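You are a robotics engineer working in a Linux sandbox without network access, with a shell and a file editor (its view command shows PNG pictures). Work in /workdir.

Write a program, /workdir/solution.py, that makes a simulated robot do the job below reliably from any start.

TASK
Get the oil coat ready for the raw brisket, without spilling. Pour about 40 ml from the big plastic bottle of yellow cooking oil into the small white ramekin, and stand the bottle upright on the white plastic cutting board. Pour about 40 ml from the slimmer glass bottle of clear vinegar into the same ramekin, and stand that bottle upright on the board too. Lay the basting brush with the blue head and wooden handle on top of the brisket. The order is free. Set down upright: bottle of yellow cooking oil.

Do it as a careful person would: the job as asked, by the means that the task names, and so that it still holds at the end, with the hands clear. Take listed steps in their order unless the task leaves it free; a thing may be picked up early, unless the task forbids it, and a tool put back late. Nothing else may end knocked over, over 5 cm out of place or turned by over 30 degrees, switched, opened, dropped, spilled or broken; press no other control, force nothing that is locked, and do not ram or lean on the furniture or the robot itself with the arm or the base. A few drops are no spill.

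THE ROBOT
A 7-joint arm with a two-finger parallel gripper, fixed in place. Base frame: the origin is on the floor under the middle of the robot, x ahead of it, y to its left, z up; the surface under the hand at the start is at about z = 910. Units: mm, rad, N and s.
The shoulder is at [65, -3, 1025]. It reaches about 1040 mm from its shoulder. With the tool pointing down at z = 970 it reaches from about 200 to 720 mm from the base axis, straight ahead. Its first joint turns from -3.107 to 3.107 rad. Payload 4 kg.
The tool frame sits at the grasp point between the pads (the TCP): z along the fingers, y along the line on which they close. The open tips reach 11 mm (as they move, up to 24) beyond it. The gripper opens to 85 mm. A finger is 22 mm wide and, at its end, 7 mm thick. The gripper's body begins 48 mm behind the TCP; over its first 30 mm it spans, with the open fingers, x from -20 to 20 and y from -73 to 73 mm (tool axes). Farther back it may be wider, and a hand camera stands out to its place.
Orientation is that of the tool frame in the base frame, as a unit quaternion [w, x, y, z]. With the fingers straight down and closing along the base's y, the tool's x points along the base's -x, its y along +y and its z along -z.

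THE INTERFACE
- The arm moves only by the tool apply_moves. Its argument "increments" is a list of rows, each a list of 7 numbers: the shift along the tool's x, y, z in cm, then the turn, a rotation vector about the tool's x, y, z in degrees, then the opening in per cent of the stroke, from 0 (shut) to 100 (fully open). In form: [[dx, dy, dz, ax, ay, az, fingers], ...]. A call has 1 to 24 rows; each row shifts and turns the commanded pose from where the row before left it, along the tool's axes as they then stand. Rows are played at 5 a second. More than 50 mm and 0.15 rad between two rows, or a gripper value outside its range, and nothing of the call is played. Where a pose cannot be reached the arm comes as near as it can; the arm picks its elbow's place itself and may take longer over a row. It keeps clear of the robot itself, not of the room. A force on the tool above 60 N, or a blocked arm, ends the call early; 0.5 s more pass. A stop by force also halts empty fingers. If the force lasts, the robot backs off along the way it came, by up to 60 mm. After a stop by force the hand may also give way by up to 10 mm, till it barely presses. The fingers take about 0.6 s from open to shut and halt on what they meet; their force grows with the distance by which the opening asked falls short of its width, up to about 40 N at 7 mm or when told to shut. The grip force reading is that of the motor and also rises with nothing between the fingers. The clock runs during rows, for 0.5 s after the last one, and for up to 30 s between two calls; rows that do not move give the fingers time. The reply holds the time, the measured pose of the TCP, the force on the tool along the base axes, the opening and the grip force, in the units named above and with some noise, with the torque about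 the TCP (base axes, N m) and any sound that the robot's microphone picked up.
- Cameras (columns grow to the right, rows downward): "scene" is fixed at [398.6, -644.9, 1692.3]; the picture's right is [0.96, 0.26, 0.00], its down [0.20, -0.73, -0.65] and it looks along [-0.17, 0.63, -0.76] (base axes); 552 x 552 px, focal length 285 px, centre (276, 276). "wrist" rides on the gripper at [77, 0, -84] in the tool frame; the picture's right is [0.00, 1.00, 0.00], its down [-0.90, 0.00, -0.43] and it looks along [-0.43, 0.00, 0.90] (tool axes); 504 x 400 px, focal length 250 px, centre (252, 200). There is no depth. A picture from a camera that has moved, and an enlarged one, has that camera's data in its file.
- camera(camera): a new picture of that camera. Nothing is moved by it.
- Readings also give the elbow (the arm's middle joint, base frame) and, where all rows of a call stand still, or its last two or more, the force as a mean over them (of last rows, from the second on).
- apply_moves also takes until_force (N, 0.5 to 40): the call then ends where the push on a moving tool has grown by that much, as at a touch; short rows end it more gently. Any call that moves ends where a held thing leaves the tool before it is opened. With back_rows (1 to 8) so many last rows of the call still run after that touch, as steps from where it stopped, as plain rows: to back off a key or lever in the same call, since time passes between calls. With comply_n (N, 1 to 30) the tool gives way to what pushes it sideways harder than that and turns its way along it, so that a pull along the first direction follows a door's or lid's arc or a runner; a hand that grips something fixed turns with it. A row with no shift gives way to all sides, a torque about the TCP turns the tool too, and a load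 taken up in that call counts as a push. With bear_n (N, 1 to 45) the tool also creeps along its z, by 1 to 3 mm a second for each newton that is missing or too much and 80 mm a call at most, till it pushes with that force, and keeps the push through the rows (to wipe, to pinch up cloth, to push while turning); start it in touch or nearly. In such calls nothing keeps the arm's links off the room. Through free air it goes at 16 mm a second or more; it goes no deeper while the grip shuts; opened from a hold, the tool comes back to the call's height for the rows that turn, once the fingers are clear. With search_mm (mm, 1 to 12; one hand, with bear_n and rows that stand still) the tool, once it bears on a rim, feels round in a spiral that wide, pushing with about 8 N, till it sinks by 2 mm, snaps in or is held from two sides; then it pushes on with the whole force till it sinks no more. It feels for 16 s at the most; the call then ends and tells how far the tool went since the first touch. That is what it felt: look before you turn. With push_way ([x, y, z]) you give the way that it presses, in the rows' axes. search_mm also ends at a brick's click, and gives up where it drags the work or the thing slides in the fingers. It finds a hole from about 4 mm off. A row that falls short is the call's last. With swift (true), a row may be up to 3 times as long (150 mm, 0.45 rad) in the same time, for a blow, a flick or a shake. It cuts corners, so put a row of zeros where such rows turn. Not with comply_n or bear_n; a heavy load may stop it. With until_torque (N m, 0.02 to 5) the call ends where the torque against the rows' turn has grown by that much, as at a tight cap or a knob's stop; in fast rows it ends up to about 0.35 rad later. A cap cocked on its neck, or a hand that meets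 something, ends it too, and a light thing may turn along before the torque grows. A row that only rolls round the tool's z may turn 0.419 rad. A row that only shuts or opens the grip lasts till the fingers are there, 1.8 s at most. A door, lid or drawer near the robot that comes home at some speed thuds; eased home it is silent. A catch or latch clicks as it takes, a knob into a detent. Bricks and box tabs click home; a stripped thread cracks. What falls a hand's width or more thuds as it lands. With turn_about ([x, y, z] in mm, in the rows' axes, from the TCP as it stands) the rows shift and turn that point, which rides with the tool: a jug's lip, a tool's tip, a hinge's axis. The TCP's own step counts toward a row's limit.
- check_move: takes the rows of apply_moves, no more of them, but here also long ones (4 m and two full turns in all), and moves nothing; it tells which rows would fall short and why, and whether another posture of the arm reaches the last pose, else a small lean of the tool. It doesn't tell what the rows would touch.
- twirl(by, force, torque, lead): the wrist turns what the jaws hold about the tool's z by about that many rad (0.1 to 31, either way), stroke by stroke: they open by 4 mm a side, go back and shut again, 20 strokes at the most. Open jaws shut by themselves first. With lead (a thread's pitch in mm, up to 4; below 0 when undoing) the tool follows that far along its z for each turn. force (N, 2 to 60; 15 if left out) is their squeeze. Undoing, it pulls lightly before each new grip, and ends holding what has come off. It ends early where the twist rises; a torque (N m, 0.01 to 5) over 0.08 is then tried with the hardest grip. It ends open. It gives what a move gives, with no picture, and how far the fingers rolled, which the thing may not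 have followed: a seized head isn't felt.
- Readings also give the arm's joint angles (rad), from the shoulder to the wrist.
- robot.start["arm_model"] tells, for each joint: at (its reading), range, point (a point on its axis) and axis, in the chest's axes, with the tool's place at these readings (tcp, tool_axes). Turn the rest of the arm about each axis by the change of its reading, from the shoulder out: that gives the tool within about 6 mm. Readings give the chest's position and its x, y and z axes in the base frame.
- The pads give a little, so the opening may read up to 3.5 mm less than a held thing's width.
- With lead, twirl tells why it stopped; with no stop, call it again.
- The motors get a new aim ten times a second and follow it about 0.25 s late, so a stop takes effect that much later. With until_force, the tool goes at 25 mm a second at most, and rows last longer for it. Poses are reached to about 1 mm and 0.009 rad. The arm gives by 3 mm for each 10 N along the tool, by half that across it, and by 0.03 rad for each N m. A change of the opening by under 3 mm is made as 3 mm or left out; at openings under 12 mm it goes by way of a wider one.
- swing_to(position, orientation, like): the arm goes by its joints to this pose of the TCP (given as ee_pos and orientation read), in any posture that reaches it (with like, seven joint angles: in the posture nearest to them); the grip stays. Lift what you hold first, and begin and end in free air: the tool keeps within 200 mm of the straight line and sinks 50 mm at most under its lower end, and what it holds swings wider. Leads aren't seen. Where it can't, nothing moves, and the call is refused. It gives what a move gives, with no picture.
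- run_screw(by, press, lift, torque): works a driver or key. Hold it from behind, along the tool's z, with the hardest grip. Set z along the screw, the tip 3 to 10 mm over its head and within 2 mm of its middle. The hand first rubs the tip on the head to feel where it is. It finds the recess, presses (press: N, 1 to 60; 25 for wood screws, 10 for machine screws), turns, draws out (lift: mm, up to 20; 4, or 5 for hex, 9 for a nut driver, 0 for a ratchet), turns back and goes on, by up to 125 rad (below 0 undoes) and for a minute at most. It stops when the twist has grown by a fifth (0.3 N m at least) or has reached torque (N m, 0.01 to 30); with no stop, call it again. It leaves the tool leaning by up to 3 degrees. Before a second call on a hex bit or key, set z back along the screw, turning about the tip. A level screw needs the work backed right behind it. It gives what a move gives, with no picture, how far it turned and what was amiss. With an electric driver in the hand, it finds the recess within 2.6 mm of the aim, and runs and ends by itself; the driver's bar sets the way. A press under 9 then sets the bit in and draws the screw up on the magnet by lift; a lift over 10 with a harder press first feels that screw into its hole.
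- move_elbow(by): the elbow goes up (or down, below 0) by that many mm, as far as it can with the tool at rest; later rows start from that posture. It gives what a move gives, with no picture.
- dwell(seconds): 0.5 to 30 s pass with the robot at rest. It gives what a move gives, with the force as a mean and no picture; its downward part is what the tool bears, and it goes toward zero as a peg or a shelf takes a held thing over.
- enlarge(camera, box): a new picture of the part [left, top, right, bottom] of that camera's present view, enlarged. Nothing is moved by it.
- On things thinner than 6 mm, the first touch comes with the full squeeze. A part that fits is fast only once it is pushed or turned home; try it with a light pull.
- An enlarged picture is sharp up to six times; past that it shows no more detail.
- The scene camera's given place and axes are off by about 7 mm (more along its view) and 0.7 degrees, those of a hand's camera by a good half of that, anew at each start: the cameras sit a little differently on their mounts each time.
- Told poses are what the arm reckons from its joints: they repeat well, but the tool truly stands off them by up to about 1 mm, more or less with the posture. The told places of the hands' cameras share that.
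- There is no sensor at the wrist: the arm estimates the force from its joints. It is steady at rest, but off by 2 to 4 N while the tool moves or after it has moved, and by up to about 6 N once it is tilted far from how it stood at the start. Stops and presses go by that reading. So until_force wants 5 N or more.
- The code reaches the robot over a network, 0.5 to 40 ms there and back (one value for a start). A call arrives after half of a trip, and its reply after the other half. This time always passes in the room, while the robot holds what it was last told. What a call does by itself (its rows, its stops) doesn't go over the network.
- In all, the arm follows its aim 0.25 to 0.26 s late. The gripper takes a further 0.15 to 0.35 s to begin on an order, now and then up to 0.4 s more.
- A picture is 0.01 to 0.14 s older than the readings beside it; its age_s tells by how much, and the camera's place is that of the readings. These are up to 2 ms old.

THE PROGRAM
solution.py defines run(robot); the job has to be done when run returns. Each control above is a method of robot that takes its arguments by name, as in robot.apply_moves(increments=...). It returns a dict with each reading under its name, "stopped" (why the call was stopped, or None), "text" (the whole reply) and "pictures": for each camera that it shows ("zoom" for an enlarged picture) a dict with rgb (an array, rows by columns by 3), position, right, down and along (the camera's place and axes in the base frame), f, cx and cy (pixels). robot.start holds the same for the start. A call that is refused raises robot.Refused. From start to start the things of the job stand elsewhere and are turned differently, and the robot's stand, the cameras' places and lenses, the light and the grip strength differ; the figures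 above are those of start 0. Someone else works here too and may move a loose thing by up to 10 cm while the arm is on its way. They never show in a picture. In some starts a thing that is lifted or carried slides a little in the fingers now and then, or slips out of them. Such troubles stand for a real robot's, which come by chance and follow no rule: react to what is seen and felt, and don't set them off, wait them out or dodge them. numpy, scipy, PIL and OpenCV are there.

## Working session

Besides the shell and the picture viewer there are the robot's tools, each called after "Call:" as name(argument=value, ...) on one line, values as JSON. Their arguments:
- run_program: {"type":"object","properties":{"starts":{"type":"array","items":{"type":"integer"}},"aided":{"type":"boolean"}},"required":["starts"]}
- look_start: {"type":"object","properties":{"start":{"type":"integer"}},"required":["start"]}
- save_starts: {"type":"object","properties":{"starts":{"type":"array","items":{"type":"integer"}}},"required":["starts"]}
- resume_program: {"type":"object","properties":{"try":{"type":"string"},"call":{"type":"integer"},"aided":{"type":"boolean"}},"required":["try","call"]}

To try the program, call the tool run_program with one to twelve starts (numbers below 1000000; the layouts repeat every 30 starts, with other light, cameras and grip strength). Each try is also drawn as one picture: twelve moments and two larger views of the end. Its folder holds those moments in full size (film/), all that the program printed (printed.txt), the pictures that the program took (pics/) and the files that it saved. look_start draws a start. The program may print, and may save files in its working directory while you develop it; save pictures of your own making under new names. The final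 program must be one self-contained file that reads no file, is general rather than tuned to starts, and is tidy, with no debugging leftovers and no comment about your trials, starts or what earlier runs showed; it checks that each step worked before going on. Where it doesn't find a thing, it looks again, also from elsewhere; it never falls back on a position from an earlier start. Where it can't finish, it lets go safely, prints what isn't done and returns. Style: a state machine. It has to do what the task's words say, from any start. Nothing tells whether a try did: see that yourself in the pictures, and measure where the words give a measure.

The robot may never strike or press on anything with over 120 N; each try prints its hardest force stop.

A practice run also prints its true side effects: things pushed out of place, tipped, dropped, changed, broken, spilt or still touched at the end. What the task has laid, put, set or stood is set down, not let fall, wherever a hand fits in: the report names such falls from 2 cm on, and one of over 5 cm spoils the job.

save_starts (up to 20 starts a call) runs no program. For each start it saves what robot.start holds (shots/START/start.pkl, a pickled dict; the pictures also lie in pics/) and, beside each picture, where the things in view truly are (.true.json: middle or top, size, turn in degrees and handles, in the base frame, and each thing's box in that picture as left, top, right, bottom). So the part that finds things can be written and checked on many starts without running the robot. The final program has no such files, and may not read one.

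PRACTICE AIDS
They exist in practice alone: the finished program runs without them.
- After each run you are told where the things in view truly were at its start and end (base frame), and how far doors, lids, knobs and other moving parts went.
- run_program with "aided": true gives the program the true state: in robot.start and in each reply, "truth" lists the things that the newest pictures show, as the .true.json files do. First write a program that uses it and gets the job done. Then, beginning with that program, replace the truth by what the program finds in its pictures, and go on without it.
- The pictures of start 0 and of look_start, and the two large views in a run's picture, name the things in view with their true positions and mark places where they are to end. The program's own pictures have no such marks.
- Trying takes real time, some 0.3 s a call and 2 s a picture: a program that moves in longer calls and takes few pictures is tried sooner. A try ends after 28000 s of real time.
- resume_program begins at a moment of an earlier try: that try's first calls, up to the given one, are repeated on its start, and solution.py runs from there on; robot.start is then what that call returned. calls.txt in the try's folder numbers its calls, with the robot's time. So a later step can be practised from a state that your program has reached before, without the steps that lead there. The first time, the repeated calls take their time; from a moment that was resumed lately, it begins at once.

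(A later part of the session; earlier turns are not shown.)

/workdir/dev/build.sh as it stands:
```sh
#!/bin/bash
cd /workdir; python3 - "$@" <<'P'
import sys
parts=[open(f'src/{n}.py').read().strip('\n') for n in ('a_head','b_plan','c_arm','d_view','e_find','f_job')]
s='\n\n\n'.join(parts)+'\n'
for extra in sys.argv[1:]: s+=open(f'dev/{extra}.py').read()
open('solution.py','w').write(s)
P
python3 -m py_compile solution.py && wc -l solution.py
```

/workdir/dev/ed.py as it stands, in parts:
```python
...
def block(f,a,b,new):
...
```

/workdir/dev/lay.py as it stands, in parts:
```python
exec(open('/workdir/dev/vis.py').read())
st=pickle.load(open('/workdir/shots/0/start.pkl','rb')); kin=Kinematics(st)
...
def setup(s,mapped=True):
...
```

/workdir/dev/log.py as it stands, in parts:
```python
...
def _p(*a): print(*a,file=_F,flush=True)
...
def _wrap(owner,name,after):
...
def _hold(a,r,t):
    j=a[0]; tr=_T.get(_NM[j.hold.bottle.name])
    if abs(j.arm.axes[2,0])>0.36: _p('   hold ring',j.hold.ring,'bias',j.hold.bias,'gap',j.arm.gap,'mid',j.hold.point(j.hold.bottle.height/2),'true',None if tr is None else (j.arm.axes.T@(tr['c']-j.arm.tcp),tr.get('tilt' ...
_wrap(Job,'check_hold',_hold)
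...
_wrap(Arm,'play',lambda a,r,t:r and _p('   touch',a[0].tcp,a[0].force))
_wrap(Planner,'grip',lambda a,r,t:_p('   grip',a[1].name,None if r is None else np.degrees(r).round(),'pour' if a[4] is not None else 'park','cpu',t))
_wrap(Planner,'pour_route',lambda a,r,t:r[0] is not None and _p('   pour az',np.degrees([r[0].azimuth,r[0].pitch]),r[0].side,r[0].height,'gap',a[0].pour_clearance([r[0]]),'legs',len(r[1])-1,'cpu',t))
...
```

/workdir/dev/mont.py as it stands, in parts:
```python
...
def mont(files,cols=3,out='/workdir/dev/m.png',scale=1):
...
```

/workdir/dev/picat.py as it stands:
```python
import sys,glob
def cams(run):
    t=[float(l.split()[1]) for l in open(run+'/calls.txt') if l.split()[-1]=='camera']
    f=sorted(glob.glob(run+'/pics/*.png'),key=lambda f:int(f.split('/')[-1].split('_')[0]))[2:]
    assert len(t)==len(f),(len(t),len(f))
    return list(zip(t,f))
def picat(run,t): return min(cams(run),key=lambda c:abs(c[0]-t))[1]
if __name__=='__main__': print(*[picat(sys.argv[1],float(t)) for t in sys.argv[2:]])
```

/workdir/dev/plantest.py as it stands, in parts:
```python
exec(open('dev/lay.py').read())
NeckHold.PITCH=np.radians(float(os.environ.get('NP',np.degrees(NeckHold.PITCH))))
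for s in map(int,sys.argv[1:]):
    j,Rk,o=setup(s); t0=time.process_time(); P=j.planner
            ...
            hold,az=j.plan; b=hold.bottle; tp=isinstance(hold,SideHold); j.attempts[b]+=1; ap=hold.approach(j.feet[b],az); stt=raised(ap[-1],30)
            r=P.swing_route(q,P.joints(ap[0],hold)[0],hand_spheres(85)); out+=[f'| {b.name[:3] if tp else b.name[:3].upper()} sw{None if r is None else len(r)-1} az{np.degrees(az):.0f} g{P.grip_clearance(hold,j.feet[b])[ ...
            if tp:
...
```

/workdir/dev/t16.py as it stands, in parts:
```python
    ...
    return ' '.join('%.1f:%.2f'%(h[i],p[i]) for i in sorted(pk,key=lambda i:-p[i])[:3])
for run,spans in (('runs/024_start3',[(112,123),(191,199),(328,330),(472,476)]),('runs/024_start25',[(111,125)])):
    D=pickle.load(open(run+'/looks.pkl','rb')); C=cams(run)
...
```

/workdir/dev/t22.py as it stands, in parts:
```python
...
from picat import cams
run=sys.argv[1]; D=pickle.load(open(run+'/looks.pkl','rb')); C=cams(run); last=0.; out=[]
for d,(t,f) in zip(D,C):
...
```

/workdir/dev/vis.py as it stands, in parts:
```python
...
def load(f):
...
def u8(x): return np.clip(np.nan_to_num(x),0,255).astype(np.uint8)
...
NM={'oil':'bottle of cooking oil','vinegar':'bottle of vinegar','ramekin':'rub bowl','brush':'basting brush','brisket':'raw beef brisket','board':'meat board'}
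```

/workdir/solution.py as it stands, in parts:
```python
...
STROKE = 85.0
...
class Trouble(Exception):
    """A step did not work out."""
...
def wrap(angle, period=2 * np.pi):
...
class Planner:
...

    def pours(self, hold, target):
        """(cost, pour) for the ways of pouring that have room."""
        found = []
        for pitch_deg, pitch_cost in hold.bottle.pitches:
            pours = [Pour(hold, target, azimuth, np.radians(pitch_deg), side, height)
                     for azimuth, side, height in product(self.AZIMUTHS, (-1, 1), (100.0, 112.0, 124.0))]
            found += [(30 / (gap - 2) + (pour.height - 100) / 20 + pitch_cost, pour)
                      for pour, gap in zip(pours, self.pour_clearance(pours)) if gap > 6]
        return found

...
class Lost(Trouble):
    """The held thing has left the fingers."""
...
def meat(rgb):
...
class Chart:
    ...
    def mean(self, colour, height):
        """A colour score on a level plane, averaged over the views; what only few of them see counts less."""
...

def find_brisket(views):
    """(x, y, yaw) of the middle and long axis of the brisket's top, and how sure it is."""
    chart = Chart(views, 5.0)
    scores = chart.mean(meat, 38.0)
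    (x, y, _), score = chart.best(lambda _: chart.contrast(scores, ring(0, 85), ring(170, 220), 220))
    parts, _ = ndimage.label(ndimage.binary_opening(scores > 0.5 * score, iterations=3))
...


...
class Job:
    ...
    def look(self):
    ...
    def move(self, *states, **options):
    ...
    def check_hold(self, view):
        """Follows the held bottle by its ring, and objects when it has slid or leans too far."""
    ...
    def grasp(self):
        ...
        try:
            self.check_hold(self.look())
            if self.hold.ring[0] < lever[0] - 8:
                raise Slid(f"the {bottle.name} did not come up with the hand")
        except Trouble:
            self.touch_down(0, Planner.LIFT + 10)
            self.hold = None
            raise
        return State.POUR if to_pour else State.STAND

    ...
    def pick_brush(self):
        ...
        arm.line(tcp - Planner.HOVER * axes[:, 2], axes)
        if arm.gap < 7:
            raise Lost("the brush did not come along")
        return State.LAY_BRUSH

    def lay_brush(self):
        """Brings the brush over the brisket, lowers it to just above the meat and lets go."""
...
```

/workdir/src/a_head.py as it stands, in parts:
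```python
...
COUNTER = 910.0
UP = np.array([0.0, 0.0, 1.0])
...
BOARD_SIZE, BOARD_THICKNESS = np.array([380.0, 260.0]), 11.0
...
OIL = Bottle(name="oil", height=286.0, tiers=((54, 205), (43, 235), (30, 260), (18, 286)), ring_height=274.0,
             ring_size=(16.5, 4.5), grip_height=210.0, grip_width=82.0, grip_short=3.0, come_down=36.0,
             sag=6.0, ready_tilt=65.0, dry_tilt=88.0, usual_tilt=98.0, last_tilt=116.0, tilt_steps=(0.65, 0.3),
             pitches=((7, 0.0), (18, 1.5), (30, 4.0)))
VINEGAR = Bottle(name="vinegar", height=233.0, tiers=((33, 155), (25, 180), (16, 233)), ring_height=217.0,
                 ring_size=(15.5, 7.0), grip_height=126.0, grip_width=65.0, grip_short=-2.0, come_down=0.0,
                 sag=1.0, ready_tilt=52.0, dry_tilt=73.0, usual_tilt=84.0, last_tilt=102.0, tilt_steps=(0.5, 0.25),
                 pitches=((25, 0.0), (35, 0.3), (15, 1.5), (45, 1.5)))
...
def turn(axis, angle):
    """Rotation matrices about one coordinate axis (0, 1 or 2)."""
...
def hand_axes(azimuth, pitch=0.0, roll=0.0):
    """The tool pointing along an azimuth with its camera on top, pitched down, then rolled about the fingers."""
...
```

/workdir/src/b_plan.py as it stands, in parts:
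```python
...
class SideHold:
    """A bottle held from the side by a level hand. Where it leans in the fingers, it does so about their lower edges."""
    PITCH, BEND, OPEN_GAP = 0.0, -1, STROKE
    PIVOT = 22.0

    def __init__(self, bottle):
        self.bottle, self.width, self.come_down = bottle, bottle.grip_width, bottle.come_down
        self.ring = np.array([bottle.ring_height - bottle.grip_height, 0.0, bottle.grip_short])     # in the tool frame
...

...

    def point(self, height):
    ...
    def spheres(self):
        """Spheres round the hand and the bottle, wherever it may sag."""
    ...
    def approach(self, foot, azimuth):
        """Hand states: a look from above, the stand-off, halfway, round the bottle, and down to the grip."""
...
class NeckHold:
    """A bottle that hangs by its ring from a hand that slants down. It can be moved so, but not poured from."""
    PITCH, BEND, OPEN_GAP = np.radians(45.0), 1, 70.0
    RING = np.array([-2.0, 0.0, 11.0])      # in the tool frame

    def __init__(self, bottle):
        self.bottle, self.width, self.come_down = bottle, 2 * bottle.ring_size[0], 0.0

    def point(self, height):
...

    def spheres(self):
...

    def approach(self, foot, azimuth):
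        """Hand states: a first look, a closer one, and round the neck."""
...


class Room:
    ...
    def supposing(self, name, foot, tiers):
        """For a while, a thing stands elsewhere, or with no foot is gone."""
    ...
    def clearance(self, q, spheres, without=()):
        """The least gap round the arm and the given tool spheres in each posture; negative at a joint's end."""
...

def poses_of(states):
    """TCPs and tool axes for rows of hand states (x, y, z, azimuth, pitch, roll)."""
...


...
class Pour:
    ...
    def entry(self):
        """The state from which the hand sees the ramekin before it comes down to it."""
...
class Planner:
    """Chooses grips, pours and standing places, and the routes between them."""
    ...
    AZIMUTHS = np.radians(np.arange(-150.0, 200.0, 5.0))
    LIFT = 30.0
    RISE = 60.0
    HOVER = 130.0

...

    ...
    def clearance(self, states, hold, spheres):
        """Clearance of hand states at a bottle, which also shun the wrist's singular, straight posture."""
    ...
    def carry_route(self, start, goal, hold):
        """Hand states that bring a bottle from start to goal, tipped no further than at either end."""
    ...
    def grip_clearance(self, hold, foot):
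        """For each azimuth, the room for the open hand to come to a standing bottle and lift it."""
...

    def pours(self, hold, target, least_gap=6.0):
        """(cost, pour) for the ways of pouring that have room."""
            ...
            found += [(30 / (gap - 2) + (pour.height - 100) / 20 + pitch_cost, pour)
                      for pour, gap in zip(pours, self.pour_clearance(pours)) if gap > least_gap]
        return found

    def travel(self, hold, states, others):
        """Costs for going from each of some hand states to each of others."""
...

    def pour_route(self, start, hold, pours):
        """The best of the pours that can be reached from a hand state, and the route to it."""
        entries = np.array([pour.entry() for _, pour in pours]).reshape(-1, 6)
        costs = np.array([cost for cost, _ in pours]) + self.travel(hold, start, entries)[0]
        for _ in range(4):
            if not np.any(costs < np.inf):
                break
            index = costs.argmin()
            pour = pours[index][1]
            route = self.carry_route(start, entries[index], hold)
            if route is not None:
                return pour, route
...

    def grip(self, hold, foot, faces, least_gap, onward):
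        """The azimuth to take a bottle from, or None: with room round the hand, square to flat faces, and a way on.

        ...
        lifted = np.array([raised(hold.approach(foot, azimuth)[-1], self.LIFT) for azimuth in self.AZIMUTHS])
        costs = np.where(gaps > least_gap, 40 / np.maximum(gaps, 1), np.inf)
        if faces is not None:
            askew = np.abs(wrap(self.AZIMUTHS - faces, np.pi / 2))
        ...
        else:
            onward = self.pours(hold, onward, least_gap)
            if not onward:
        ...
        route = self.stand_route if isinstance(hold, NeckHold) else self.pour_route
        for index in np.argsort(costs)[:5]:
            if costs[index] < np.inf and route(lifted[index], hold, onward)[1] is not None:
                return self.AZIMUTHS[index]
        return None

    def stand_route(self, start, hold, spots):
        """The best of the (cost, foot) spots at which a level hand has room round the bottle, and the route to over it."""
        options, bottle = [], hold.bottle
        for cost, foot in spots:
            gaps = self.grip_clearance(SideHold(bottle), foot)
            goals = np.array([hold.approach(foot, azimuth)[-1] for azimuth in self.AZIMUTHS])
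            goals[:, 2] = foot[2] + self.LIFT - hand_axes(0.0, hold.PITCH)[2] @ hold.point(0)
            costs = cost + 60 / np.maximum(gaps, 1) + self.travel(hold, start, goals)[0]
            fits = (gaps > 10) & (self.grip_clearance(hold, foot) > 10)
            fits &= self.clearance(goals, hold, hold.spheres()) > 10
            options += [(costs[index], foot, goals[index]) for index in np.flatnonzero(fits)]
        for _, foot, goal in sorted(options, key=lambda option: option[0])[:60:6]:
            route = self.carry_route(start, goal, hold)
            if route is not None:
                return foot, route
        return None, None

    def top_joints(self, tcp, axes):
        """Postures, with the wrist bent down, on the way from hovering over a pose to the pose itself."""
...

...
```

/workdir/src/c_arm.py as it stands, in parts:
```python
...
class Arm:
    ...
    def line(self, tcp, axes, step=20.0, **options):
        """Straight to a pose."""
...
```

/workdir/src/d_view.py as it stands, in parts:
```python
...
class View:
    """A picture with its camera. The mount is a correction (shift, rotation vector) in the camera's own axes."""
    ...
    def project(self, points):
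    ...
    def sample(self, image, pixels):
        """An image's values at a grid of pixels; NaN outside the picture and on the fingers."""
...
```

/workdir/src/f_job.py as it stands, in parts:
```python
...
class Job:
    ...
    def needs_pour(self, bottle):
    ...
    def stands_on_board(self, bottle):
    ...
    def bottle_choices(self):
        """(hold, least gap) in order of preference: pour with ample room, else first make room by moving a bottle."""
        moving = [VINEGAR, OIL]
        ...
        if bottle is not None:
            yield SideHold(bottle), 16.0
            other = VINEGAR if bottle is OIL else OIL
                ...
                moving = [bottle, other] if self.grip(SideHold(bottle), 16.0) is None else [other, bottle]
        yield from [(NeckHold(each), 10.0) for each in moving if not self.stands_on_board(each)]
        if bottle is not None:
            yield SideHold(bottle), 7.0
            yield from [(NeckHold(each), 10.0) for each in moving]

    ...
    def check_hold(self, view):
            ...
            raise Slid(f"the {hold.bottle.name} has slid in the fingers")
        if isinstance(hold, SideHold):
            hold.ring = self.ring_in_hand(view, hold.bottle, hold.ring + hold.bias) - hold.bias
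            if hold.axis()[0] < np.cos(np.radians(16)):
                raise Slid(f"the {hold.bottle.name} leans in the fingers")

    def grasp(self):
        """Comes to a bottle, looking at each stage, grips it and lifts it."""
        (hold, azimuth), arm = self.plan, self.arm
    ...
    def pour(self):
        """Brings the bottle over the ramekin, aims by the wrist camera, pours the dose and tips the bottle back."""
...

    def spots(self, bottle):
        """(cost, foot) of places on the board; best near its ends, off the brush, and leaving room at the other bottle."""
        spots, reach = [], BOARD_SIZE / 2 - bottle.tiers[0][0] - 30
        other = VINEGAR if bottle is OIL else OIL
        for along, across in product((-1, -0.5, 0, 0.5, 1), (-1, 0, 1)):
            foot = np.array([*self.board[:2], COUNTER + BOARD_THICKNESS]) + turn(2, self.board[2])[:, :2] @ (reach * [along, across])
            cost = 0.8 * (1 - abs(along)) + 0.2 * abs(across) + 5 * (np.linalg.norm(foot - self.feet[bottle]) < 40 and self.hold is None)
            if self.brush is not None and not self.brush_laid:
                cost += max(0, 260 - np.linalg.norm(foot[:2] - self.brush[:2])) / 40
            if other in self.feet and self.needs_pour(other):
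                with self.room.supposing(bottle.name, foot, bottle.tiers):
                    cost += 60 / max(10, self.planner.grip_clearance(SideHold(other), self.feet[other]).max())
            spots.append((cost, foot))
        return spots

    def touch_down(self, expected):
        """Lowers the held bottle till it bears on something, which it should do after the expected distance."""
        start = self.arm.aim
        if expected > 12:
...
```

```bash
cd /workdir; python3 - <<'P'
import sys; sys.path.insert(0,'dev'); from ed import *
s=open(F).read().replace('SideHold(bottle), 16.0','SideHold(bottle), 12.0'); open(F,'w').write(s)
block(F,'    def spots(self, bottle):','    def touch_down','''    def spots(self, bottle):
        """(cost, foot) of places on the board; best near its ends, off the brush, and leaving room for what is to pour."""
        spots, reach = [], BOARD_SIZE / 2 - bottle.tiers[0][0] - 30
        middle, other = np.array([*self.board[:2], COUNTER + BOARD_THICKNESS]), VINEGAR if bottle is OIL else OIL
        for along, across in product((-1, -0.5, 0, 0.5, 1), (-1, 0, 1)):
            foot = middle + turn(2, self.board[2])[:, :2] @ (reach * [along, across])
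            cost = 0.8 * (1 - abs(along)) + 0.2 * abs(across)
            if self.brush is not None and not self.brush_laid:
                cost += max(0, 260 - np.linalg.norm(foot[:2] - self.brush[:2])) / 40
            if self.needs_pour(bottle):
                cost += np.linalg.norm(foot - self.ramekin) / 150 + 5 * (np.linalg.norm(foot - self.feet[bottle]) < 40)
            if other in self.feet and self.needs_pour(other):
                with self.room.supposing(bottle.name, foot, bottle.tiers):
                    cost += 60 / max(10, self.planner.grip_clearance(SideHold(other), self.feet[other]).max())
            spots.append((cost, foot))
        return spots

''')
P
cat > dev/t24.py <<'P'
exec(open('/workdir/dev/vis.py').read())
from picat import cams
run='runs/024_start3'; D=pickle.load(open(run+'/looks.pkl','rb')); C=cams(run); ims=[]
G=[(d,f) for d,(t,f) in zip(D,C) if d['state']=='grasp']
for k,b in ((0,OIL),(1,OIL),(2,OIL),(5,VINEGAR),(6,VINEGAR)):
    d,f=G[k]; v=View(load(f),d['mount'],d['balance']); c=d['truth'][NM[b.name]][0]; foot=np.r_[c[:2],910]
    y,z=np.meshgrid(np.arange(-50,50,.3),np.arange(b.height+14,b.height-90,-.3))
    im=u8(np.dstack([v.sample(np.ascontiguousarray(v.rgb[...,i]),v.project(foot+y[...,None]*d['axes'][:,1]+z[...,None]*UP)) for i in range(3)])*1.2)
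    for zz in range(int(b.height-80)//10*10,int(b.height+10),10): r=int((b.height+14-zz)/.3); cv2.putText(im,str(zz),(0,r+4),0,.4,(255,0,0),1); cv2.line(im,(30,r),(45,r),(255,0,0),1)
    for yy in (-16.5,16.5): cv2.line(im,(int((yy+50)/.3),0),(int((yy+50)/.3),400),(255,0,255),1)
    ims.append(im)
mont(ims,5,scale=1)
P
python3 dev/t24.py; (python3 dev/plantest.py 2 11 15 16 19 22 28 30 31 32 33 34 35 > /tmp/p1.txt 2>&1 & python3 dev/plantest.py $(seq 36 48) > /tmp/p2.txt 2>&1; wait); cat /tmp/p1.txt /tmp/p2.txt | cut -c1-260
```

```text
2 | VIN sw1 az70 g47 S333,362 z50 | oil sw2 az-40 g24 P(-95 p7 h112 g31 z242) S400,596 | vin sw1 az-40 g42 P(-70 p25 h100 g28 z167) S467,362 | br2/2  6
11 | OIL sw2 az30 g27 S400,596 z50 | VIN sw1 az45 g68 S332,363 z50 | oil sw2 az-15 g50 P(-85 p7 h112 g28 z355) S400,596 | vin sw1 az-55 g38 P(-80 p25 h100 g27 z167) S332,426 | br2/2  10
15 | oil sw1 az65 g26 P(45 p7 h124 g10 z310) S400,596 | VIN sw2 az100 g46 S333,363 z50 | vin sw2 az105 g44 P(125 p35 h100 g28 z167) S333,426 | br2/3  13
16 | oil sw1 az70 g37 P(110 p18 h124 g9 z270) S400,596 | vin sw1 az100 g35 P(135 p35 h100 g28 z212) S333,363 | br2/2  4
19 | OIL sw2 az10 g38 S400,543 z60 | oil sw1 az60 g49 P(-35 p7 h112 g31 z305) S446,596 | vin sw1 az80 g37 P(65 p25 h100 g28 z156) S333,426 | br2/3  7
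22 | VIN sw2 az45 g46 S400,617 z55 | oil sw1 az70 g37 P(-50 p7 h112 g31 z301) S354,384 | vin sw1 az135 g62 P(135 p35 h100 g26 z306) S467,617 | br1/2  8
28 | OIL sw1 az-65 g25 S353,437 z74 | oil sw1 az-20 g84 P(-75 p7 h112 g31 z319) S400,596 | vin sw1 az-50 g73 P(-35 p25 h100 g28 z156) S332,426 | br2/2  8
30 | oil sw1 az75 g39 P(-45 p7 h112 g30 z337) S446,596 | vin sw1 az95 g34 P(120 p35 h100 g28 z168) S333,426 | br2/2  4
31 | oil sw1 az15 g30 P(10 p7 h112 g31 z298) S400,596 | vin sw1 az-75 g78 P(-75 p25 h100 g28 z156) S333,426 | br2/2  4
32 | VIN sw1 az-70 g41 S399,362 z50 | oil sw1 az-40 g24 P(-85 p7 h112 g31 z252) S400,596 | vin sw1 az-45 g67 P(-70 p25 h100 g28 z167) S467,362 | br2/3  6
33 | oil sw1 az60 g62 P(50 p7 h112 g31 z253) S400,596 | vin sw1 az-30 g49 P(-35 p25 h100 g28 z156) S333,426 | br2/2  5
34 | oil sw1 az105 g47 P(90 p7 h124 g10 z344) S400,596 | vin sw2 az120 g34 P(115 p25 h100 g28 z156) S332,426 | br2/2  27
35 | oil sw1 az60 g49 P(70 p7 h112 g31 z295) S400,596 | vin sw1 az90 g40 P(70 p25 h100 g28 z156) S333,426 | br2/2  7
36 | oil sw1 az60 g49 P(-45 p7 h100 g19 z327) S446,596 | vin sw1 az90 g32 P(115 p35 h100 g28 z176) S333,426 | br2/2  4
37 | oil sw1 az60 g56 P(70 p7 h100 g14 z300) S400,596 | vin sw1 az85 g29 P(75 p25 h100 g27 z172) S333,426 | br2/2  4
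38 | oil sw1 az65 g19 P(-40 p7 h100 g17 z327) S400,596 | vin sw1 az95 g33 P(130 p35 h100 g28 z161) S333,426 | br2/3  6
39 | oil sw1 az85 g41 P(70 p7 h112 g31 z333) S446,543 | vin sw1 az85 g46 P(75 p25 h100 g28 z156) S333,426 | br2/2  7
40 | oil sw1 az15 g48 P(20 p7 h100 g19 z277) S446,543 | vin sw1 az-55 g72 P(-75 p25 h100 g28 z156) S333,617 | br2/2  7
41 | VIN sw1 az-35 g62 S400,617 z51 | VIN sw1 az45 g125 S333,617 z50 | VIN sw1 az55 g123 S400,617 z50 | VIN sw1 az45 g125 S333,617 z50 | VIN sw1 az55 g123 S400,617 z50 | br1/2 OPEN 15
42 | oil sw1 az60 g56 P(80 p7 h112 g31 z288) S354,596 | vin sw2 az90 g34 P(85 p25 h100 g28 z211) S333,426 | br2/2  4
43 | oil sw1 az60 g31 P(80 p7 h112 g31 z288) S400,596 | vin sw1 az-25 g55 P(-15 p25 h100 g28 z156) S333,426 | br2/2  4
44 | VIN sw1 az-45 g50 S467,553 z51 | oil sw1 az-50 g15 P(-40 p7 h112 g31 z254) S354,384 | vin sw1 az0 g43 NOPOUR S467,617 | OIL sw1 az70 g55 S354,437 z50 | vin sw2 az5 g42 NOPOUR S400,617 | vin sw1 az0 g45 P(-65 p25 h100 g28 z266) S333,617 | br2/2  319
45 | oil sw1 az65 g26 P(25 p7 h124 g14 z352) S400,596 | VIN sw2 az100 g46 S333,426 z50 | vin sw2 az105 g59 P(105 p35 h100 g28 z167) S333,426 | br2/2  8
46 | oil sw1 az70 g37 P(-30 p7 h100 g17 z267) S400,596 | vin sw1 az95 g32 P(80 p25 h100 g28 z172) S333,363 | br2/2  4
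47 | oil sw1 az15 g43 P(25 p7 h112 g31 z349) S400,596 | vin sw1 az-75 g73 P(-75 p25 h100 g27 z156) S333,426 | br2/2  4
48 | oil sw1 az65 g35 P(70 p7 h112 g31 z264) S446,543 | vin sw1 az-25 g39 P(-20 p25 h100 g28 z156) S333,617 | br2/2  4
```

View /workdir/dev/m.png

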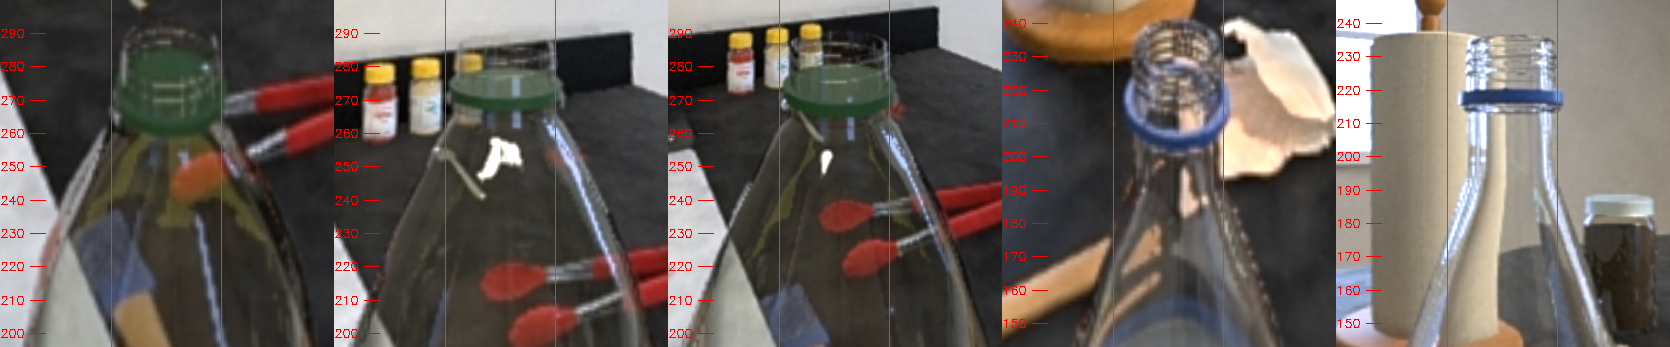

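```bash
cd /workdir; python3 - <<'P'
import sys; sys.path.insert(0,'dev'); from ed import *
sub(B,'''    PITCH, BEND, OPEN_GAP = np.radians(45.0), 1, 70.0
    RING = np.array([-2.0, 0.0, 11.0])      # in the tool frame

    def __init__(self, bottle):
''','''    OPEN_GAP = 70.0
    RING = np.array([-4.0, 0.0, 13.0])      # in the tool frame
    SLANTS = (45, 1), (58, 1), (25, -1)     # pitch in degrees, and the wrist's bend

    def __init__(self, bottle, pitch_deg, bend):
        self.pitch, self.bend = np.radians(pitch_deg), bend
''')
sub(B,'''    PITCH, BEND, OPEN_GAP = 0.0, -1, STROKE
    PIVOT = 22.0

    def __init__(self, bottle):
''','''    OPEN_GAP = STROKE
    PIVOT = 22.0

    def __init__(self, bottle):
        self.pitch, self.bend = 0.0, -1
''')
s=open(B).read().replace('.PITCH','.pitch').replace('.BEND','.bend'); open(B,'w').write(s)
sub(B,'def poses_of(states):','''def varied(costs, places, apart, count):
    """Indices of up to so many of the cheapest options, no two of them at about the same place."""
    costs, places = np.array(costs, float), np.reshape(places, (len(costs), -1))
    for _ in range(count):
        if np.any(costs < np.inf):
            index = costs.argmin()
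            yield index
            costs[np.linalg.norm(places - places[index], axis=1) < apart] = np.inf


def poses_of(states):''')
block(B,'    def pour_route','    def grip(self','''    def pour_route(self, start, hold, pours):
        """The best of the (cost, pour) options that can be reached from a hand state, and the route to it."""
        if pours:
            entries = np.array([pour.entry() for _, pour in pours])
            for index in varied(self.travel(hold, start, entries)[0] + [cost for cost, _ in pours], entries[:, 3:], 0.4, 5):
                route = self.carry_route(start, entries[index], hold)
                if route is not None:
                    return pours[index][1], route
        return None, None

''')
sub(B,'''        for index in np.argsort(costs)[:5]:
            if costs[index] < np.inf and route(lifted[index], hold, onward)[1] is not None:
''','''        for index in varied(costs, self.AZIMUTHS, 0.3, 4):
            if route(lifted[index], hold, onward)[1] is not None:
''')
block(B,'    def stand_route','    def top_joints','''    def stand_route(self, start, hold, spots):
        """The best of the (cost, foot) spots at which a level hand has room round the bottle, and the route to over it."""
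        costs, goals = [], []
        for cost, foot in spots:
            gaps = self.grip_clearance(SideHold(hold.bottle), foot)
            states = np.array([hold.approach(foot, azimuth)[-1] for azimuth in self.AZIMUTHS])
            states[:, 2] = foot[2] + self.LIFT - hand_axes(0.0, hold.pitch)[2] @ hold.point(0)
            fits = np.min([gaps, self.grip_clearance(hold, foot), self.clearance(states, hold, hold.spheres())], 0) > 12
            costs.extend(np.where(fits, cost + 60 / np.maximum(gaps, 1) + self.travel(hold, start, states)[0], np.inf))
            goals.extend(states)
        for index in varied(costs, goals * self.STATE_SCALE, 120.0, 6):
            route = self.carry_route(start, goals[index], hold)
            if route is not None:
                return spots[index // len(self.AZIMUTHS)][1], route
        return None, None

''')
sub(F,'''        yield from [(NeckHold(each), 10.0) for each in moving if not self.stands_on_board(each)]
''','''        necks = [NeckHold(each, *slant) for each in moving for slant in NeckHold.SLANTS]
        yield from [(hold, 10.0) for hold in necks if not self.stands_on_board(hold.bottle)]
''')
sub(F,'yield from [(NeckHold(each), 10.0) for each in moving]','yield from [(hold, 10.0) for hold in necks]')
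T='dev/plantest.py'
sub(T,"NeckHold.PITCH=np.radians(float(os.environ.get('NP',np.degrees(NeckHold.PITCH))))\n","")
sub(T,"b.name[:3].upper()}","b.name[:3].upper()+str(round(np.degrees(hold.pitch)))}")
P
(python3 dev/plantest.py 2 11 15 16 19 22 28 34 41 44 45 49 52 58 > /tmp/p1.txt 2>&1 & python3 dev/plantest.py 62 71 75 76 79 82 88 92 101 105 106 109 112 > /tmp/p2.txt 2>&1; wait); cat /tmp/p1.txt /tmp/p2.txt | cut -c1-260
```

```text
2 | VIN45 sw1 az70 g45 S333,362 z53 | oil sw2 az-40 g24 P(-95 p7 h112 g31 z242) S400,596 | vin sw1 az-40 g42 P(-70 p25 h100 g28 z167) S467,362 | br2/2  6
11 | OIL45 sw2 az30 g24 S400,542 z53 | VIN45 sw1 az45 g68 S332,363 z53 | oil sw2 az-20 g47 P(-85 p7 h112 g28 z355) S400,596 | vin sw1 az-55 g38 P(-80 p25 h100 g27 z167) S332,426 | br2/2  8
15 | oil sw1 az65 g26 P(45 p7 h124 g10 z310) S354,490 | VIN45 sw2 az100 g46 S333,363 z53 | vin sw2 az105 g44 P(125 p35 h100 g28 z167) S467,617 | br1/2  13
16 | oil sw1 az70 g37 P(110 p18 h124 g9 z270) S400,596 | vin sw1 az100 g35 P(135 p35 h100 g28 z212) S333,363 | br2/2  5
19 | OIL45 sw2 az10 g37 S400,543 z63 | oil sw1 az60 g49 P(-35 p7 h112 g31 z305) S446,596 | vin sw1 az80 g37 P(65 p25 h100 g28 z156) S333,426 | br2/3  10
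22 | VIN45 sw2 az45 g47 S400,617 z58 | oil sw1 az70 g37 P(-50 p7 h112 g31 z301) S354,384 | vin sw1 az135 g62 P(135 p35 h100 g26 z306) S467,617 | br1/2  11
28 | OIL45 sw1 az15 g38 S354,489 z77 | oil sw1 az10 g67 P(-75 p7 h112 g31 z282) S400,596 | vin sw1 az-50 g73 P(-35 p25 h100 g28 z156) S332,426 | br2/2  9
34 | oil sw1 az105 g47 P(65 p30 h124 g13 z354) S400,596 | vin sw2 az120 g34 P(115 p25 h100 g28 z156) S332,426 | br2/2  29
41 | OIL58 sw2 az25 g12 S400,542 z55 | VIN45 sw1 az45 g68 S332,363 z53 | oil sw2 az-25 g45 P(-85 p7 h112 g28 z355) S400,596 | vin sw1 az-55 g38 P(-80 p25 h100 g27 z167) S332,426 | br2/2  13
44 | VIN45 sw1 az-40 g48 S467,553 z54 | oil sw1 az-50 g15 P(-40 p7 h112 g31 z254) S354,384 | vin sw1 az-10 g59 P(-65 p25 h100 g28 z238) S333,617 | br1/3  39
45 | oil sw1 az65 g26 P(25 p7 h124 g14 z352) S400,596 | VIN45 sw2 az100 g46 S333,426 z53 | vin sw2 az105 g59 P(105 p35 h100 g28 z167) S333,426 | br2/2  13
49 | OIL45 sw2 az10 g37 S400,596 z71 | oil sw1 az-10 g32 P(-65 p7 h112 g31 z276) S446,596 | vin sw1 az-30 g46 P(-25 p25 h100 g28 z156) S400,426 | br2/2  11
52 | VIN45 sw1 az110 g48 S400,617 z61 | oil sw1 az70 g37 P(-50 p7 h112 g31 z299) S354,384 | vin sw1 az135 g62 P(135 p35 h100 g26 z240) S467,617 | br1/2  16
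58 | oil sw1 az-60 g15 P(-80 p7 h112 g31 z309) S400,596 | vin sw1 az-50 g73 P(-35 p25 h100 g28 z156) S332,426 | br2/2  5
62 | VIN45 sw2 az-20 g58 S399,362 z53 | oil sw1 az-40 g24 P(-85 p7 h112 g31 z276) S400,596 | vin sw1 az-45 g67 P(-70 p25 h100 g28 z167) S467,362 | br2/3  22
71 | OIL45 sw2 az30 g24 S400,542 z53 | oil sw1 az70 g54 P(15 p7 h112 g31 z383) S400,596 | vin sw2 az-70 g24 P(-90 p25 h100 g28 z156) S332,426 | br2/2  10
75 | oil sw1 az65 g28 P(40 p7 h124 g10 z310) S400,596 | VIN45 sw2 az95 g25 S333,426 z53 | vin sw2 az125 g39 P(125 p35 h100 g28 z167) S333,426 | br2/2  11
76 | VIN45 sw2 az35 g42 S400,617 z58 | oil sw1 az70 g37 P(-50 p7 h100 g19 z313) S354,384 | vin sw1 az135 g62 P(160 p45 h100 g28 z185) S400,617 | br1/2  10
79 | OIL45 sw1 az5 g53 S400,543 z73 | oil sw1 az60 g49 P(-35 p7 h112 g31 z338) S446,596 | vin sw1 az80 g37 P(65 p25 h100 g28 z156) S333,426 | br2/2  9
82 | VIN45 sw2 az45 g47 S400,617 z58 | oil sw1 az70 g37 P(110 p7 h100 g18 z284) S354,384 | vin sw1 az135 g62 P(145 p25 h100 g28 z206) S467,617 | br1/2  9
88 | OIL45 sw1 az15 g38 S354,489 z77 | oil sw1 az10 g67 P(-75 p7 h112 g31 z342) S400,596 | vin sw1 az-50 g73 P(-50 p25 h100 g28 z156) S332,426 | br2/2  18
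92 | VIN45 sw1 az75 g30 S333,362 z53 | oil sw2 az-40 g24 P(-85 p7 h112 g31 z276) S400,596 | vin sw1 az-40 g42 P(-70 p25 h100 g28 z167) S467,362 | br2/2  8
101 | OIL45 sw2 az30 g24 S400,542 z53 | VIN45 sw1 az45 g68 S332,363 z53 | oil sw2 az-20 g47 P(-90 p7 h112 g28 z363) S400,596 | vin sw2 az45 g45 P(60 p25 h100 g28 z172) S332,426 | br2/3  12
105 | oil sw1 az60 g59 P(40 p7 h124 g10 z332) S400,596 | VIN45 sw2 az100 g46 S333,426 z53 | vin sw2 az125 g39 P(125 p35 h100 g28 z182) S333,426 | br2/2  16
106 | oil sw1 az70 g37 P(75 p7 h100 g12 z276) S400,596 | vin sw1 az95 g32 P(85 p25 h100 g25 z156) S333,363 | br2/2  5
109 | OIL45 sw2 az10 g37 S400,543 z72 | oil sw1 az55 g42 P(-65 p7 h112 g29 z340) S446,596 | vin sw1 az85 g39 P(65 p25 h100 g28 z156) S333,426 | br2/3  10
112 | VIN45 sw1 az50 g63 S400,617 z61 | oil sw1 az65 g41 P(-50 p7 h112 g31 z297) S354,384 | vin sw1 az135 g62 P(135 p35 h100 g26 z240) S467,617 | br1/2  14
```

```bash
cd /workdir; python3 - <<'P'
import sys; sys.path.insert(0,'dev'); from ed import *
sub(B,'''        costs, goals = [], []
        for cost, foot in spots:
            gaps = self.grip_clearance(SideHold(hold.bottle), foot)
''','''        costs, goals = [], []
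        square = np.abs(wrap(self.AZIMUTHS[:, None] - self.AZIMUTHS, np.pi / 2)) < 0.01
        for cost, foot in spots:
            gaps = self.grip_clearance(SideHold(hold.bottle), foot)
            if isinstance(hold, NeckHold):
                gaps = (square * gaps).max(1)
''')
L='dev/log.py'
sub(L,"_p('   grip',a[1].name,None if r is None else np.degrees(r).round(),'pour' if a[4] is not None else 'park','cpu',t)","_p('   grip',a[1].bottle.name,np.degrees(a[1].pitch).round(),None if r is None else np.degrees(r).round(),'least',a[4],'cpu',t)")
sub(L,"    if abs(j.arm.axes[2,0])>0.36: _p","    if isinstance(j.hold,NeckHold): _p('   neck hold gap',j.arm.gap,'mid',j.hold.point(j.hold.bottle.height/2),'true',None if tr is None else (j.arm.axes.T@(tr['c']-j.arm.tcp),tr.get('tilt')))\n    elif abs(j.arm.axes[2,0])>0.36: _p")
sub(F,'''        if isinstance(hold, SideHold):
            try:
                self.check_hold(self.look())
            except Trouble as trouble:
                print(f"setting down with care: {trouble}")
                self.in_doubt = True
            self.move(''','''        try:
            self.check_hold(self.look())
        except Trouble as trouble:
            print(f"setting down with care: {trouble}")
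            self.in_doubt = True
        if isinstance(hold, SideHold):
            self.move(''')
sub(F,'''        if arm.gap < 7:
            raise Lost("the brush has left the fingers")
''','''        if arm.gap < 7:
            raise Lost("the brush has left the fingers")
        if self.attempts["set down"] <= 2 and meat_share(self.look(), brisket, top) < 0.0:
            raise Trouble("the brisket does not lie where it was expected")
''')
sub(E,'def find_brisket(views):','''def meat_share(view, place, z):
    """How much of the surface about a place looks like meat."""
    patch = np.array([*place[:2], z]) + np.stack(np.meshgrid(*[np.arange(-50.0, 51, 2)] * 2, 0), -1)[:, :, 0]
    return np.nan_to_num(view.sample(meat(view.rgb), view.project(patch))).mean()


def find_brisket(views):''')
open(L,'a').write("_wrap(_G,'meat_share',lambda a,r,t:_p('   meat',_r(r)))\n")
P
(python3 dev/plantest.py 2 11 15 > /tmp/p1.txt 2>&1 & python3 dev/plantest.py 16 19 22 28 > /tmp/p2.txt 2>&1; wait); cat /tmp/p1.txt /tmp/p2.txt | cut -c1-260; dev/build.sh log; python3 -m pyflakes solution.py 2>&1 | head
```

```text
2 | VIN45 sw1 az70 g45 S399,362 z53 | oil sw2 az-40 g24 P(-95 p7 h112 g31 z242) S400,596 | vin sw1 az-45 g67 P(-70 p25 h100 g28 z167) S467,362 | br2/2  8
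11 | OIL45 sw2 az30 g24 S400,542 z53 | VIN45 sw2 az45 g68 S332,363 z53 | oil sw2 az-50 g92 P(-85 p7 h112 g28 z346) S400,596 | vin sw1 az-55 g38 P(-80 p25 h100 g27 z171) S332,426 | br2/2  14
15 | oil sw1 az65 g26 P(45 p7 h124 g10 z310) S354,490 | VIN45 sw2 az100 g46 S333,363 z53 | vin sw2 az105 g44 P(125 p35 h100 g28 z167) S467,617 | br1/2  15
16 | oil sw1 az70 g37 P(110 p18 h124 g9 z270) S400,596 | vin sw1 az100 g35 P(135 p35 h100 g28 z212) S333,363 | br2/2  5
19 | OIL45 sw2 az10 g37 S400,543 z63 | oil sw1 az60 g49 P(-35 p7 h112 g31 z305) S446,596 | vin sw1 az80 g37 P(65 p25 h100 g28 z156) S333,426 | br2/3  10
22 | VIN45 sw2 az45 g47 S400,617 z58 | oil sw1 az70 g37 P(-50 p7 h112 g31 z301) S354,384 | vin sw1 az135 g62 P(135 p35 h100 g26 z306) S467,617 | br1/2  12
28 | OIL45 sw1 az15 g38 S353,437 z77 | oil sw1 az-40 g101 P(-75 p7 h112 g31 z270) S400,596 | vin sw1 az-50 g73 P(-35 p25 h100 g28 z156) S332,426 | br2/2  12
1709 solution.py
python3.13: No module named pyflakes
```

```bash
cd /workdir; cat > dev/t25.py <<'P'
exec(open('/workdir/dev/lay.py').read())
for s in (15,16):
    j,Rk,o=setup(s); P=j.planner; print('==',s,'oil',j.feet[OIL],'faces',np.degrees(j.faces).round(),'vin',j.feet[VINEGAR],'ram',j.ramekin)
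    for sl in NeckHold.SLANTS:
        h=NeckHold(VINEGAR,*sl); g=P.grip_clearance(h,j.feet[VINEGAR]); print(sl,[(int(round(np.degrees(a))),int(x)) for a,x in zip(P.AZIMUTHS,g) if x>0])
        print(j.grip(h,10.))
    print([(type(h).__name__,h.bottle.name,g) for h,g in j.bottle_choices()][:5], j.grip(SideHold(OIL),12.))
P
python3 dev/t25.py
```

```text
== 15 oil [426. 161. 910.] faces 60.0 vin [306. 176. 910.] ram [321.   9. 910.]
(45, 1) [(15, 6), (20, 25), (80, 7), (85, 21), (90, 18), (95, 15), (100, 13), (105, 11), (110, 10), (115, 7), (120, 0)]
0.3490658503988659
(58, 1) [(-60, 7), (25, 15), (30, 8), (45, 4), (50, 14), (55, 7), (60, 6), (65, 7), (70, 3), (75, 4), (80, 9), (85, 18), (90, 21), (95, 19), (100, 18), (105, 17), (110, 14), (115, 9), (120, 3)]
1.5707963267948966
(25, -1) [(75, 3), (80, 14), (85, 21), (90, 16), (95, 11), (100, 7)]
1.4835298641951802
[('SideHold', 'oil', 12.0), ('NeckHold', 'vinegar', 10.0), ('NeckHold', 'vinegar', 10.0), ('NeckHold', 'vinegar', 10.0), ('NeckHold', 'oil', 10.0)] 1.1344640137963142
== 16 oil [426. 211. 910.] faces 60.0 vin [340. 313. 910.] ram [304.  69. 910.]
(45, 1) [(-35, 2), (25, 0), (30, 8), (35, 21), (40, 34), (45, 30), (50, 27), (55, 24), (60, 22), (65, 20), (70, 19), (75, 13), (80, 6)]
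0.6981317007977318
(58, 1) [(-40, 12), (-35, 1), (30, 4), (35, 16), (40, 30), (45, 31), (50, 29), (55, 28), (60, 27), (65, 26), (70, 21), (75, 14), (80, 9), (85, 5), (90, 1)]
0.7853981633974483
(25, -1) [(35, 24), (40, 14), (45, 8), (55, 4), (60, 16), (65, 12), (70, 9), (75, 3)]
0.6108652381980153
[('SideHold', 'oil', 12.0), ('NeckHold', 'vinegar', 10.0), ('NeckHold', 'vinegar', 10.0), ('NeckHold', 'vinegar', 10.0), ('NeckHold', 'oil', 10.0)] 1.2217304763960306
```

```bash
cd /workdir; python3 - <<'P'
import sys; sys.path.insert(0,'dev'); from ed import *
sub(B,'def pours(self, hold, target, least_gap=6.0):','def pours(self, hold, target):')
sub(B,'if gap > least_gap]','if gap > 6]')
sub(B,'def grip(self, hold, foot, faces, least_gap, onward):','def grip(self, hold, foot, faces, most_cost, onward):')
sub(B,'''        costs = np.where(gaps > least_gap, 40 / np.maximum(gaps, 1), np.inf)
''','''        costs = np.where(gaps > max(7, 48 / most_cost), 48 / np.maximum(gaps, 1), np.inf)
''')
sub(B,'onward = self.pours(hold, onward, least_gap)','onward = [(cost, pour) for cost, pour in self.pours(hold, onward) if cost < most_cost]')
s=open(F).read().replace('least_gap','most_cost').replace('(hold, least gap)','(hold, most cost)').replace('SideHold(bottle), 12.0','SideHold(bottle), Planner.EASY').replace('SideHold(bottle), 7.0','SideHold(bottle), np.inf').replace('(hold, 10.0)','(hold, Planner.EASY)'); open(F,'w').write(s)
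sub(B,'    LIFT = 30.0\n','    EASY = 4.0              # the cost up to which a grip or a pour has ample room\n    LIFT = 30.0\n')
P
(python3 dev/plantest.py 5 6 15 > /tmp/p1.txt 2>&1 & python3 dev/plantest.py 16 7 14 > /tmp/p2.txt 2>&1; wait); cat /tmp/p1.txt /tmp/p2.txt | cut -c1-260; dev/build.sh log
```

```text
5 | oil sw1 az60 g49 P(70 p7 h100 g14 z326) S400,596 | vin sw1 az90 g34 P(75 p25 h100 g27 z172) S333,426 | br2/2  6
6 | oil sw1 az60 g49 P(70 p7 h124 g13 z306) S400,596 | vin sw1 az90 g34 P(80 p25 h100 g26 z156) S333,426 | br2/2  6
15 | VIN45 sw4 az20 g25 S400,617 z53 | oil sw1 az65 g28 P(-50 p7 h112 g30 z307) S354,384 | vin sw1 az130 g59 P(-45 p25 h100 g28 z167) S467,617 | br1/2  15
16 | VIN45 sw2 az40 g34 S400,617 z58 | oil sw2 az70 g37 P(-65 p7 h112 g27 z323) S354,384 | vin sw1 az135 g60 P(165 p45 h100 g23 z264) S400,617 | br1/2  16
7 | oil sw1 az60 g40 P(70 p7 h100 g14 z302) S400,596 | vin sw1 az85 g29 P(75 p25 h100 g27 z172) S333,426 | br2/2  8
14 | VIN45 sw1 az-40 g48 S467,553 z54 | oil sw1 az-50 g15 P(-40 p7 h112 g31 z251) S354,384 | vin sw2 az110 g38 P(60 p25 h100 g28 z195) S467,617 | br2/2  25
1710 solution.py
```

Call:
run_program(starts=[2,19], aided=true)

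```text
start 2: the program ran to its end; ended at 462 s after 316 calls; force stops 0; side effects: none; picture: runs/025_start2/film.png
truly, at the start (base frame, mm): bottle of cooking oil middle [542.0, -86.0, 1053.0], turned 53.0 degrees; rub bowl middle [249.0, -130.0, 933.0], turned -74.0 degrees; meat board top [629.0, 205.0, 921.0], turned 45.0 degrees; bottle of vinegar middle [364.0, 12.0, 1026.0], turned -60.0 degrees; basting brush middle [739.0, -165.0, 916.0], turned 131.0 degrees; raw beef brisket middle [222.0, -393.0, 932.0]; salt dial middle [359.0, -276.0, 1066.0], turned to 0.0 degrees (shut -90.0, open 120.0); green oil cap middle [353.0, -166.0, 916.0], turned 45.0 degrees; salt canister middle [361.0, -276.0, 989.0], turned 45.0 degrees; used paper towel middle [476.0, -246.0, 923.0], its own corners [[506.0, -153.0, 911.0], [442.0, -200.0, 938.0], [513.0, -285.0, 936.0], [553.0, -268.0, 910.0]], 61% lying open; roll of paper towels middle [645.0, -334.0, 1069.0], turned 45.0 degrees; paper towel on the roll middle [625.0, -353.0, 1066.0], its own corners [[704.0, -380.0, 930.0], [704.0, -409.0, 1200.0], [630.0, -279.0, 1201.0], [630.0, -279.0, 930.0]], 5% lying open; plastic board middle [629.0, 205.0, 915.0], turned 45.0 degrees; paper towel on the roll middle [668.0, -338.0, 1067.0], its own corners [[631.0, -279.0, 930.0], [630.0, -279.0, 1201.0], [613.0, -379.0, 1204.0], [609.0, -377.0, 933.0]], 3% lying open
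truly, at the end (base frame, mm): bottle of cooking oil middle [679.0, 242.0, 1064.0], turned 53.0 degrees; rub bowl middle [249.0, -130.0, 933.0], turned -74.0 degrees; meat board top [629.0, 205.0, 921.0], turned 45.0 degrees; bottle of vinegar middle [541.0, 114.0, 1037.0], turned -86.0 degrees; basting brush middle [739.0, -165.0, 916.0], turned 131.0 degrees; raw beef brisket middle [222.0, -393.0, 932.0]
truly, parts that move: salt dial turns from -90 (shut) to 120 (open) degrees: 0 at the start, 0 to 0 on the way, 0 at the end; kitchen scale tare button slides from 0 (shut) to 2 (open) mm: -0 at the start, -0 to -0 on the way, -0 at the end; utensil drawer slides from 0 (shut) to 385 (open) mm: 0 at the start, 0 to 0 on the way, 0 at the end; dial turns from 0 (shut) to 355 (open) degrees: 0 at the start, 0 to 0 on the way, 0 at the end; head of the pepper mill turns from 0 (shut) to 3600 (open) degrees: -0 at the start, -0 to -0 on the way, -0 at the end
POUR: the level in the ramekin cannot be read
GRASP: the oil did not come up with the hand
POUR: the level in the ramekin cannot be read
Not done: pour the oil; pour the vinegar; lay the brush on the brisket

start 19: the program ran to its end; ended at 482 s after 336 calls; force stops 0; side effects: none; picture: runs/025_start19/film.png
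truly, at the start (base frame, mm): bottle of cooking oil middle [444.0, 133.0, 1053.0], turned -173.0 degrees; rub bowl middle [432.0, -5.0, 933.0], turned -171.0 degrees; meat board top [450.0, 490.0, 921.0], turned 90.0 degrees; bottle of vinegar middle [411.0, 254.0, 1026.0], turned -92.0 degrees; basting brush middle [600.0, 300.0, 916.0], turned 90.0 degrees; raw beef brisket middle [585.0, -221.0, 932.0]; green oil cap middle [517.0, 32.0, 916.0], turned 90.0 degrees; salt dial middle [599.0, -41.0, 1066.0], turned to 0.0 degrees (shut -90.0, open 120.0); plastic board middle [450.0, 490.0, 915.0], turned 90.0 degrees; salt canister middle [600.0, -40.0, 989.0], turned 90.0 degrees
truly, at the end (base frame, mm): bottle of cooking oil middle [502.0, 542.0, 1064.0], turned -155.0 degrees; rub bowl middle [432.0, -5.0, 933.0], turned -171.0 degrees; meat board top [450.0, 490.0, 921.0], turned 90.0 degrees; bottle of vinegar middle [389.0, 420.0, 1037.0], turned -58.0 degrees; basting brush middle [600.0, 300.0, 916.0], turned 90.0 degrees; raw beef brisket middle [585.0, -221.0, 932.0]
truly, parts that move: salt dial turns from -90 (shut) to 120 (open) degrees: 0 at the start, 0 to 0 on the way, 0 at the end; head of the pepper mill turns from 0 (shut) to 3600 (open) degrees: -0 at the start, -0 to -0 on the way, -0 at the end; kitchen scale tare button slides from 0 (shut) to 2 (open) mm: -0 at the start, -0 to -0 on the way, -0 at the end; dial turns from 0 (shut) to 355 (open) degrees: 0 at the start, 0 to 0 on the way, 0 at the end; corner drawer slides from 0 (shut) to 425 (open) mm: 0 at the start, 0 to 0 on the way, 0 at the end
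poured 41 ml of oil
POUR: the vinegar's neck is not where it should be in the hand
GRASP: the vinegar's neck is not where it should be in the hand
POUR: the vinegar's neck is not where it should be in the hand
setting down with care: the vinegar's neck is not where it should be in the hand
Not done: pour the vinegar; lay the brush on the brisket
```

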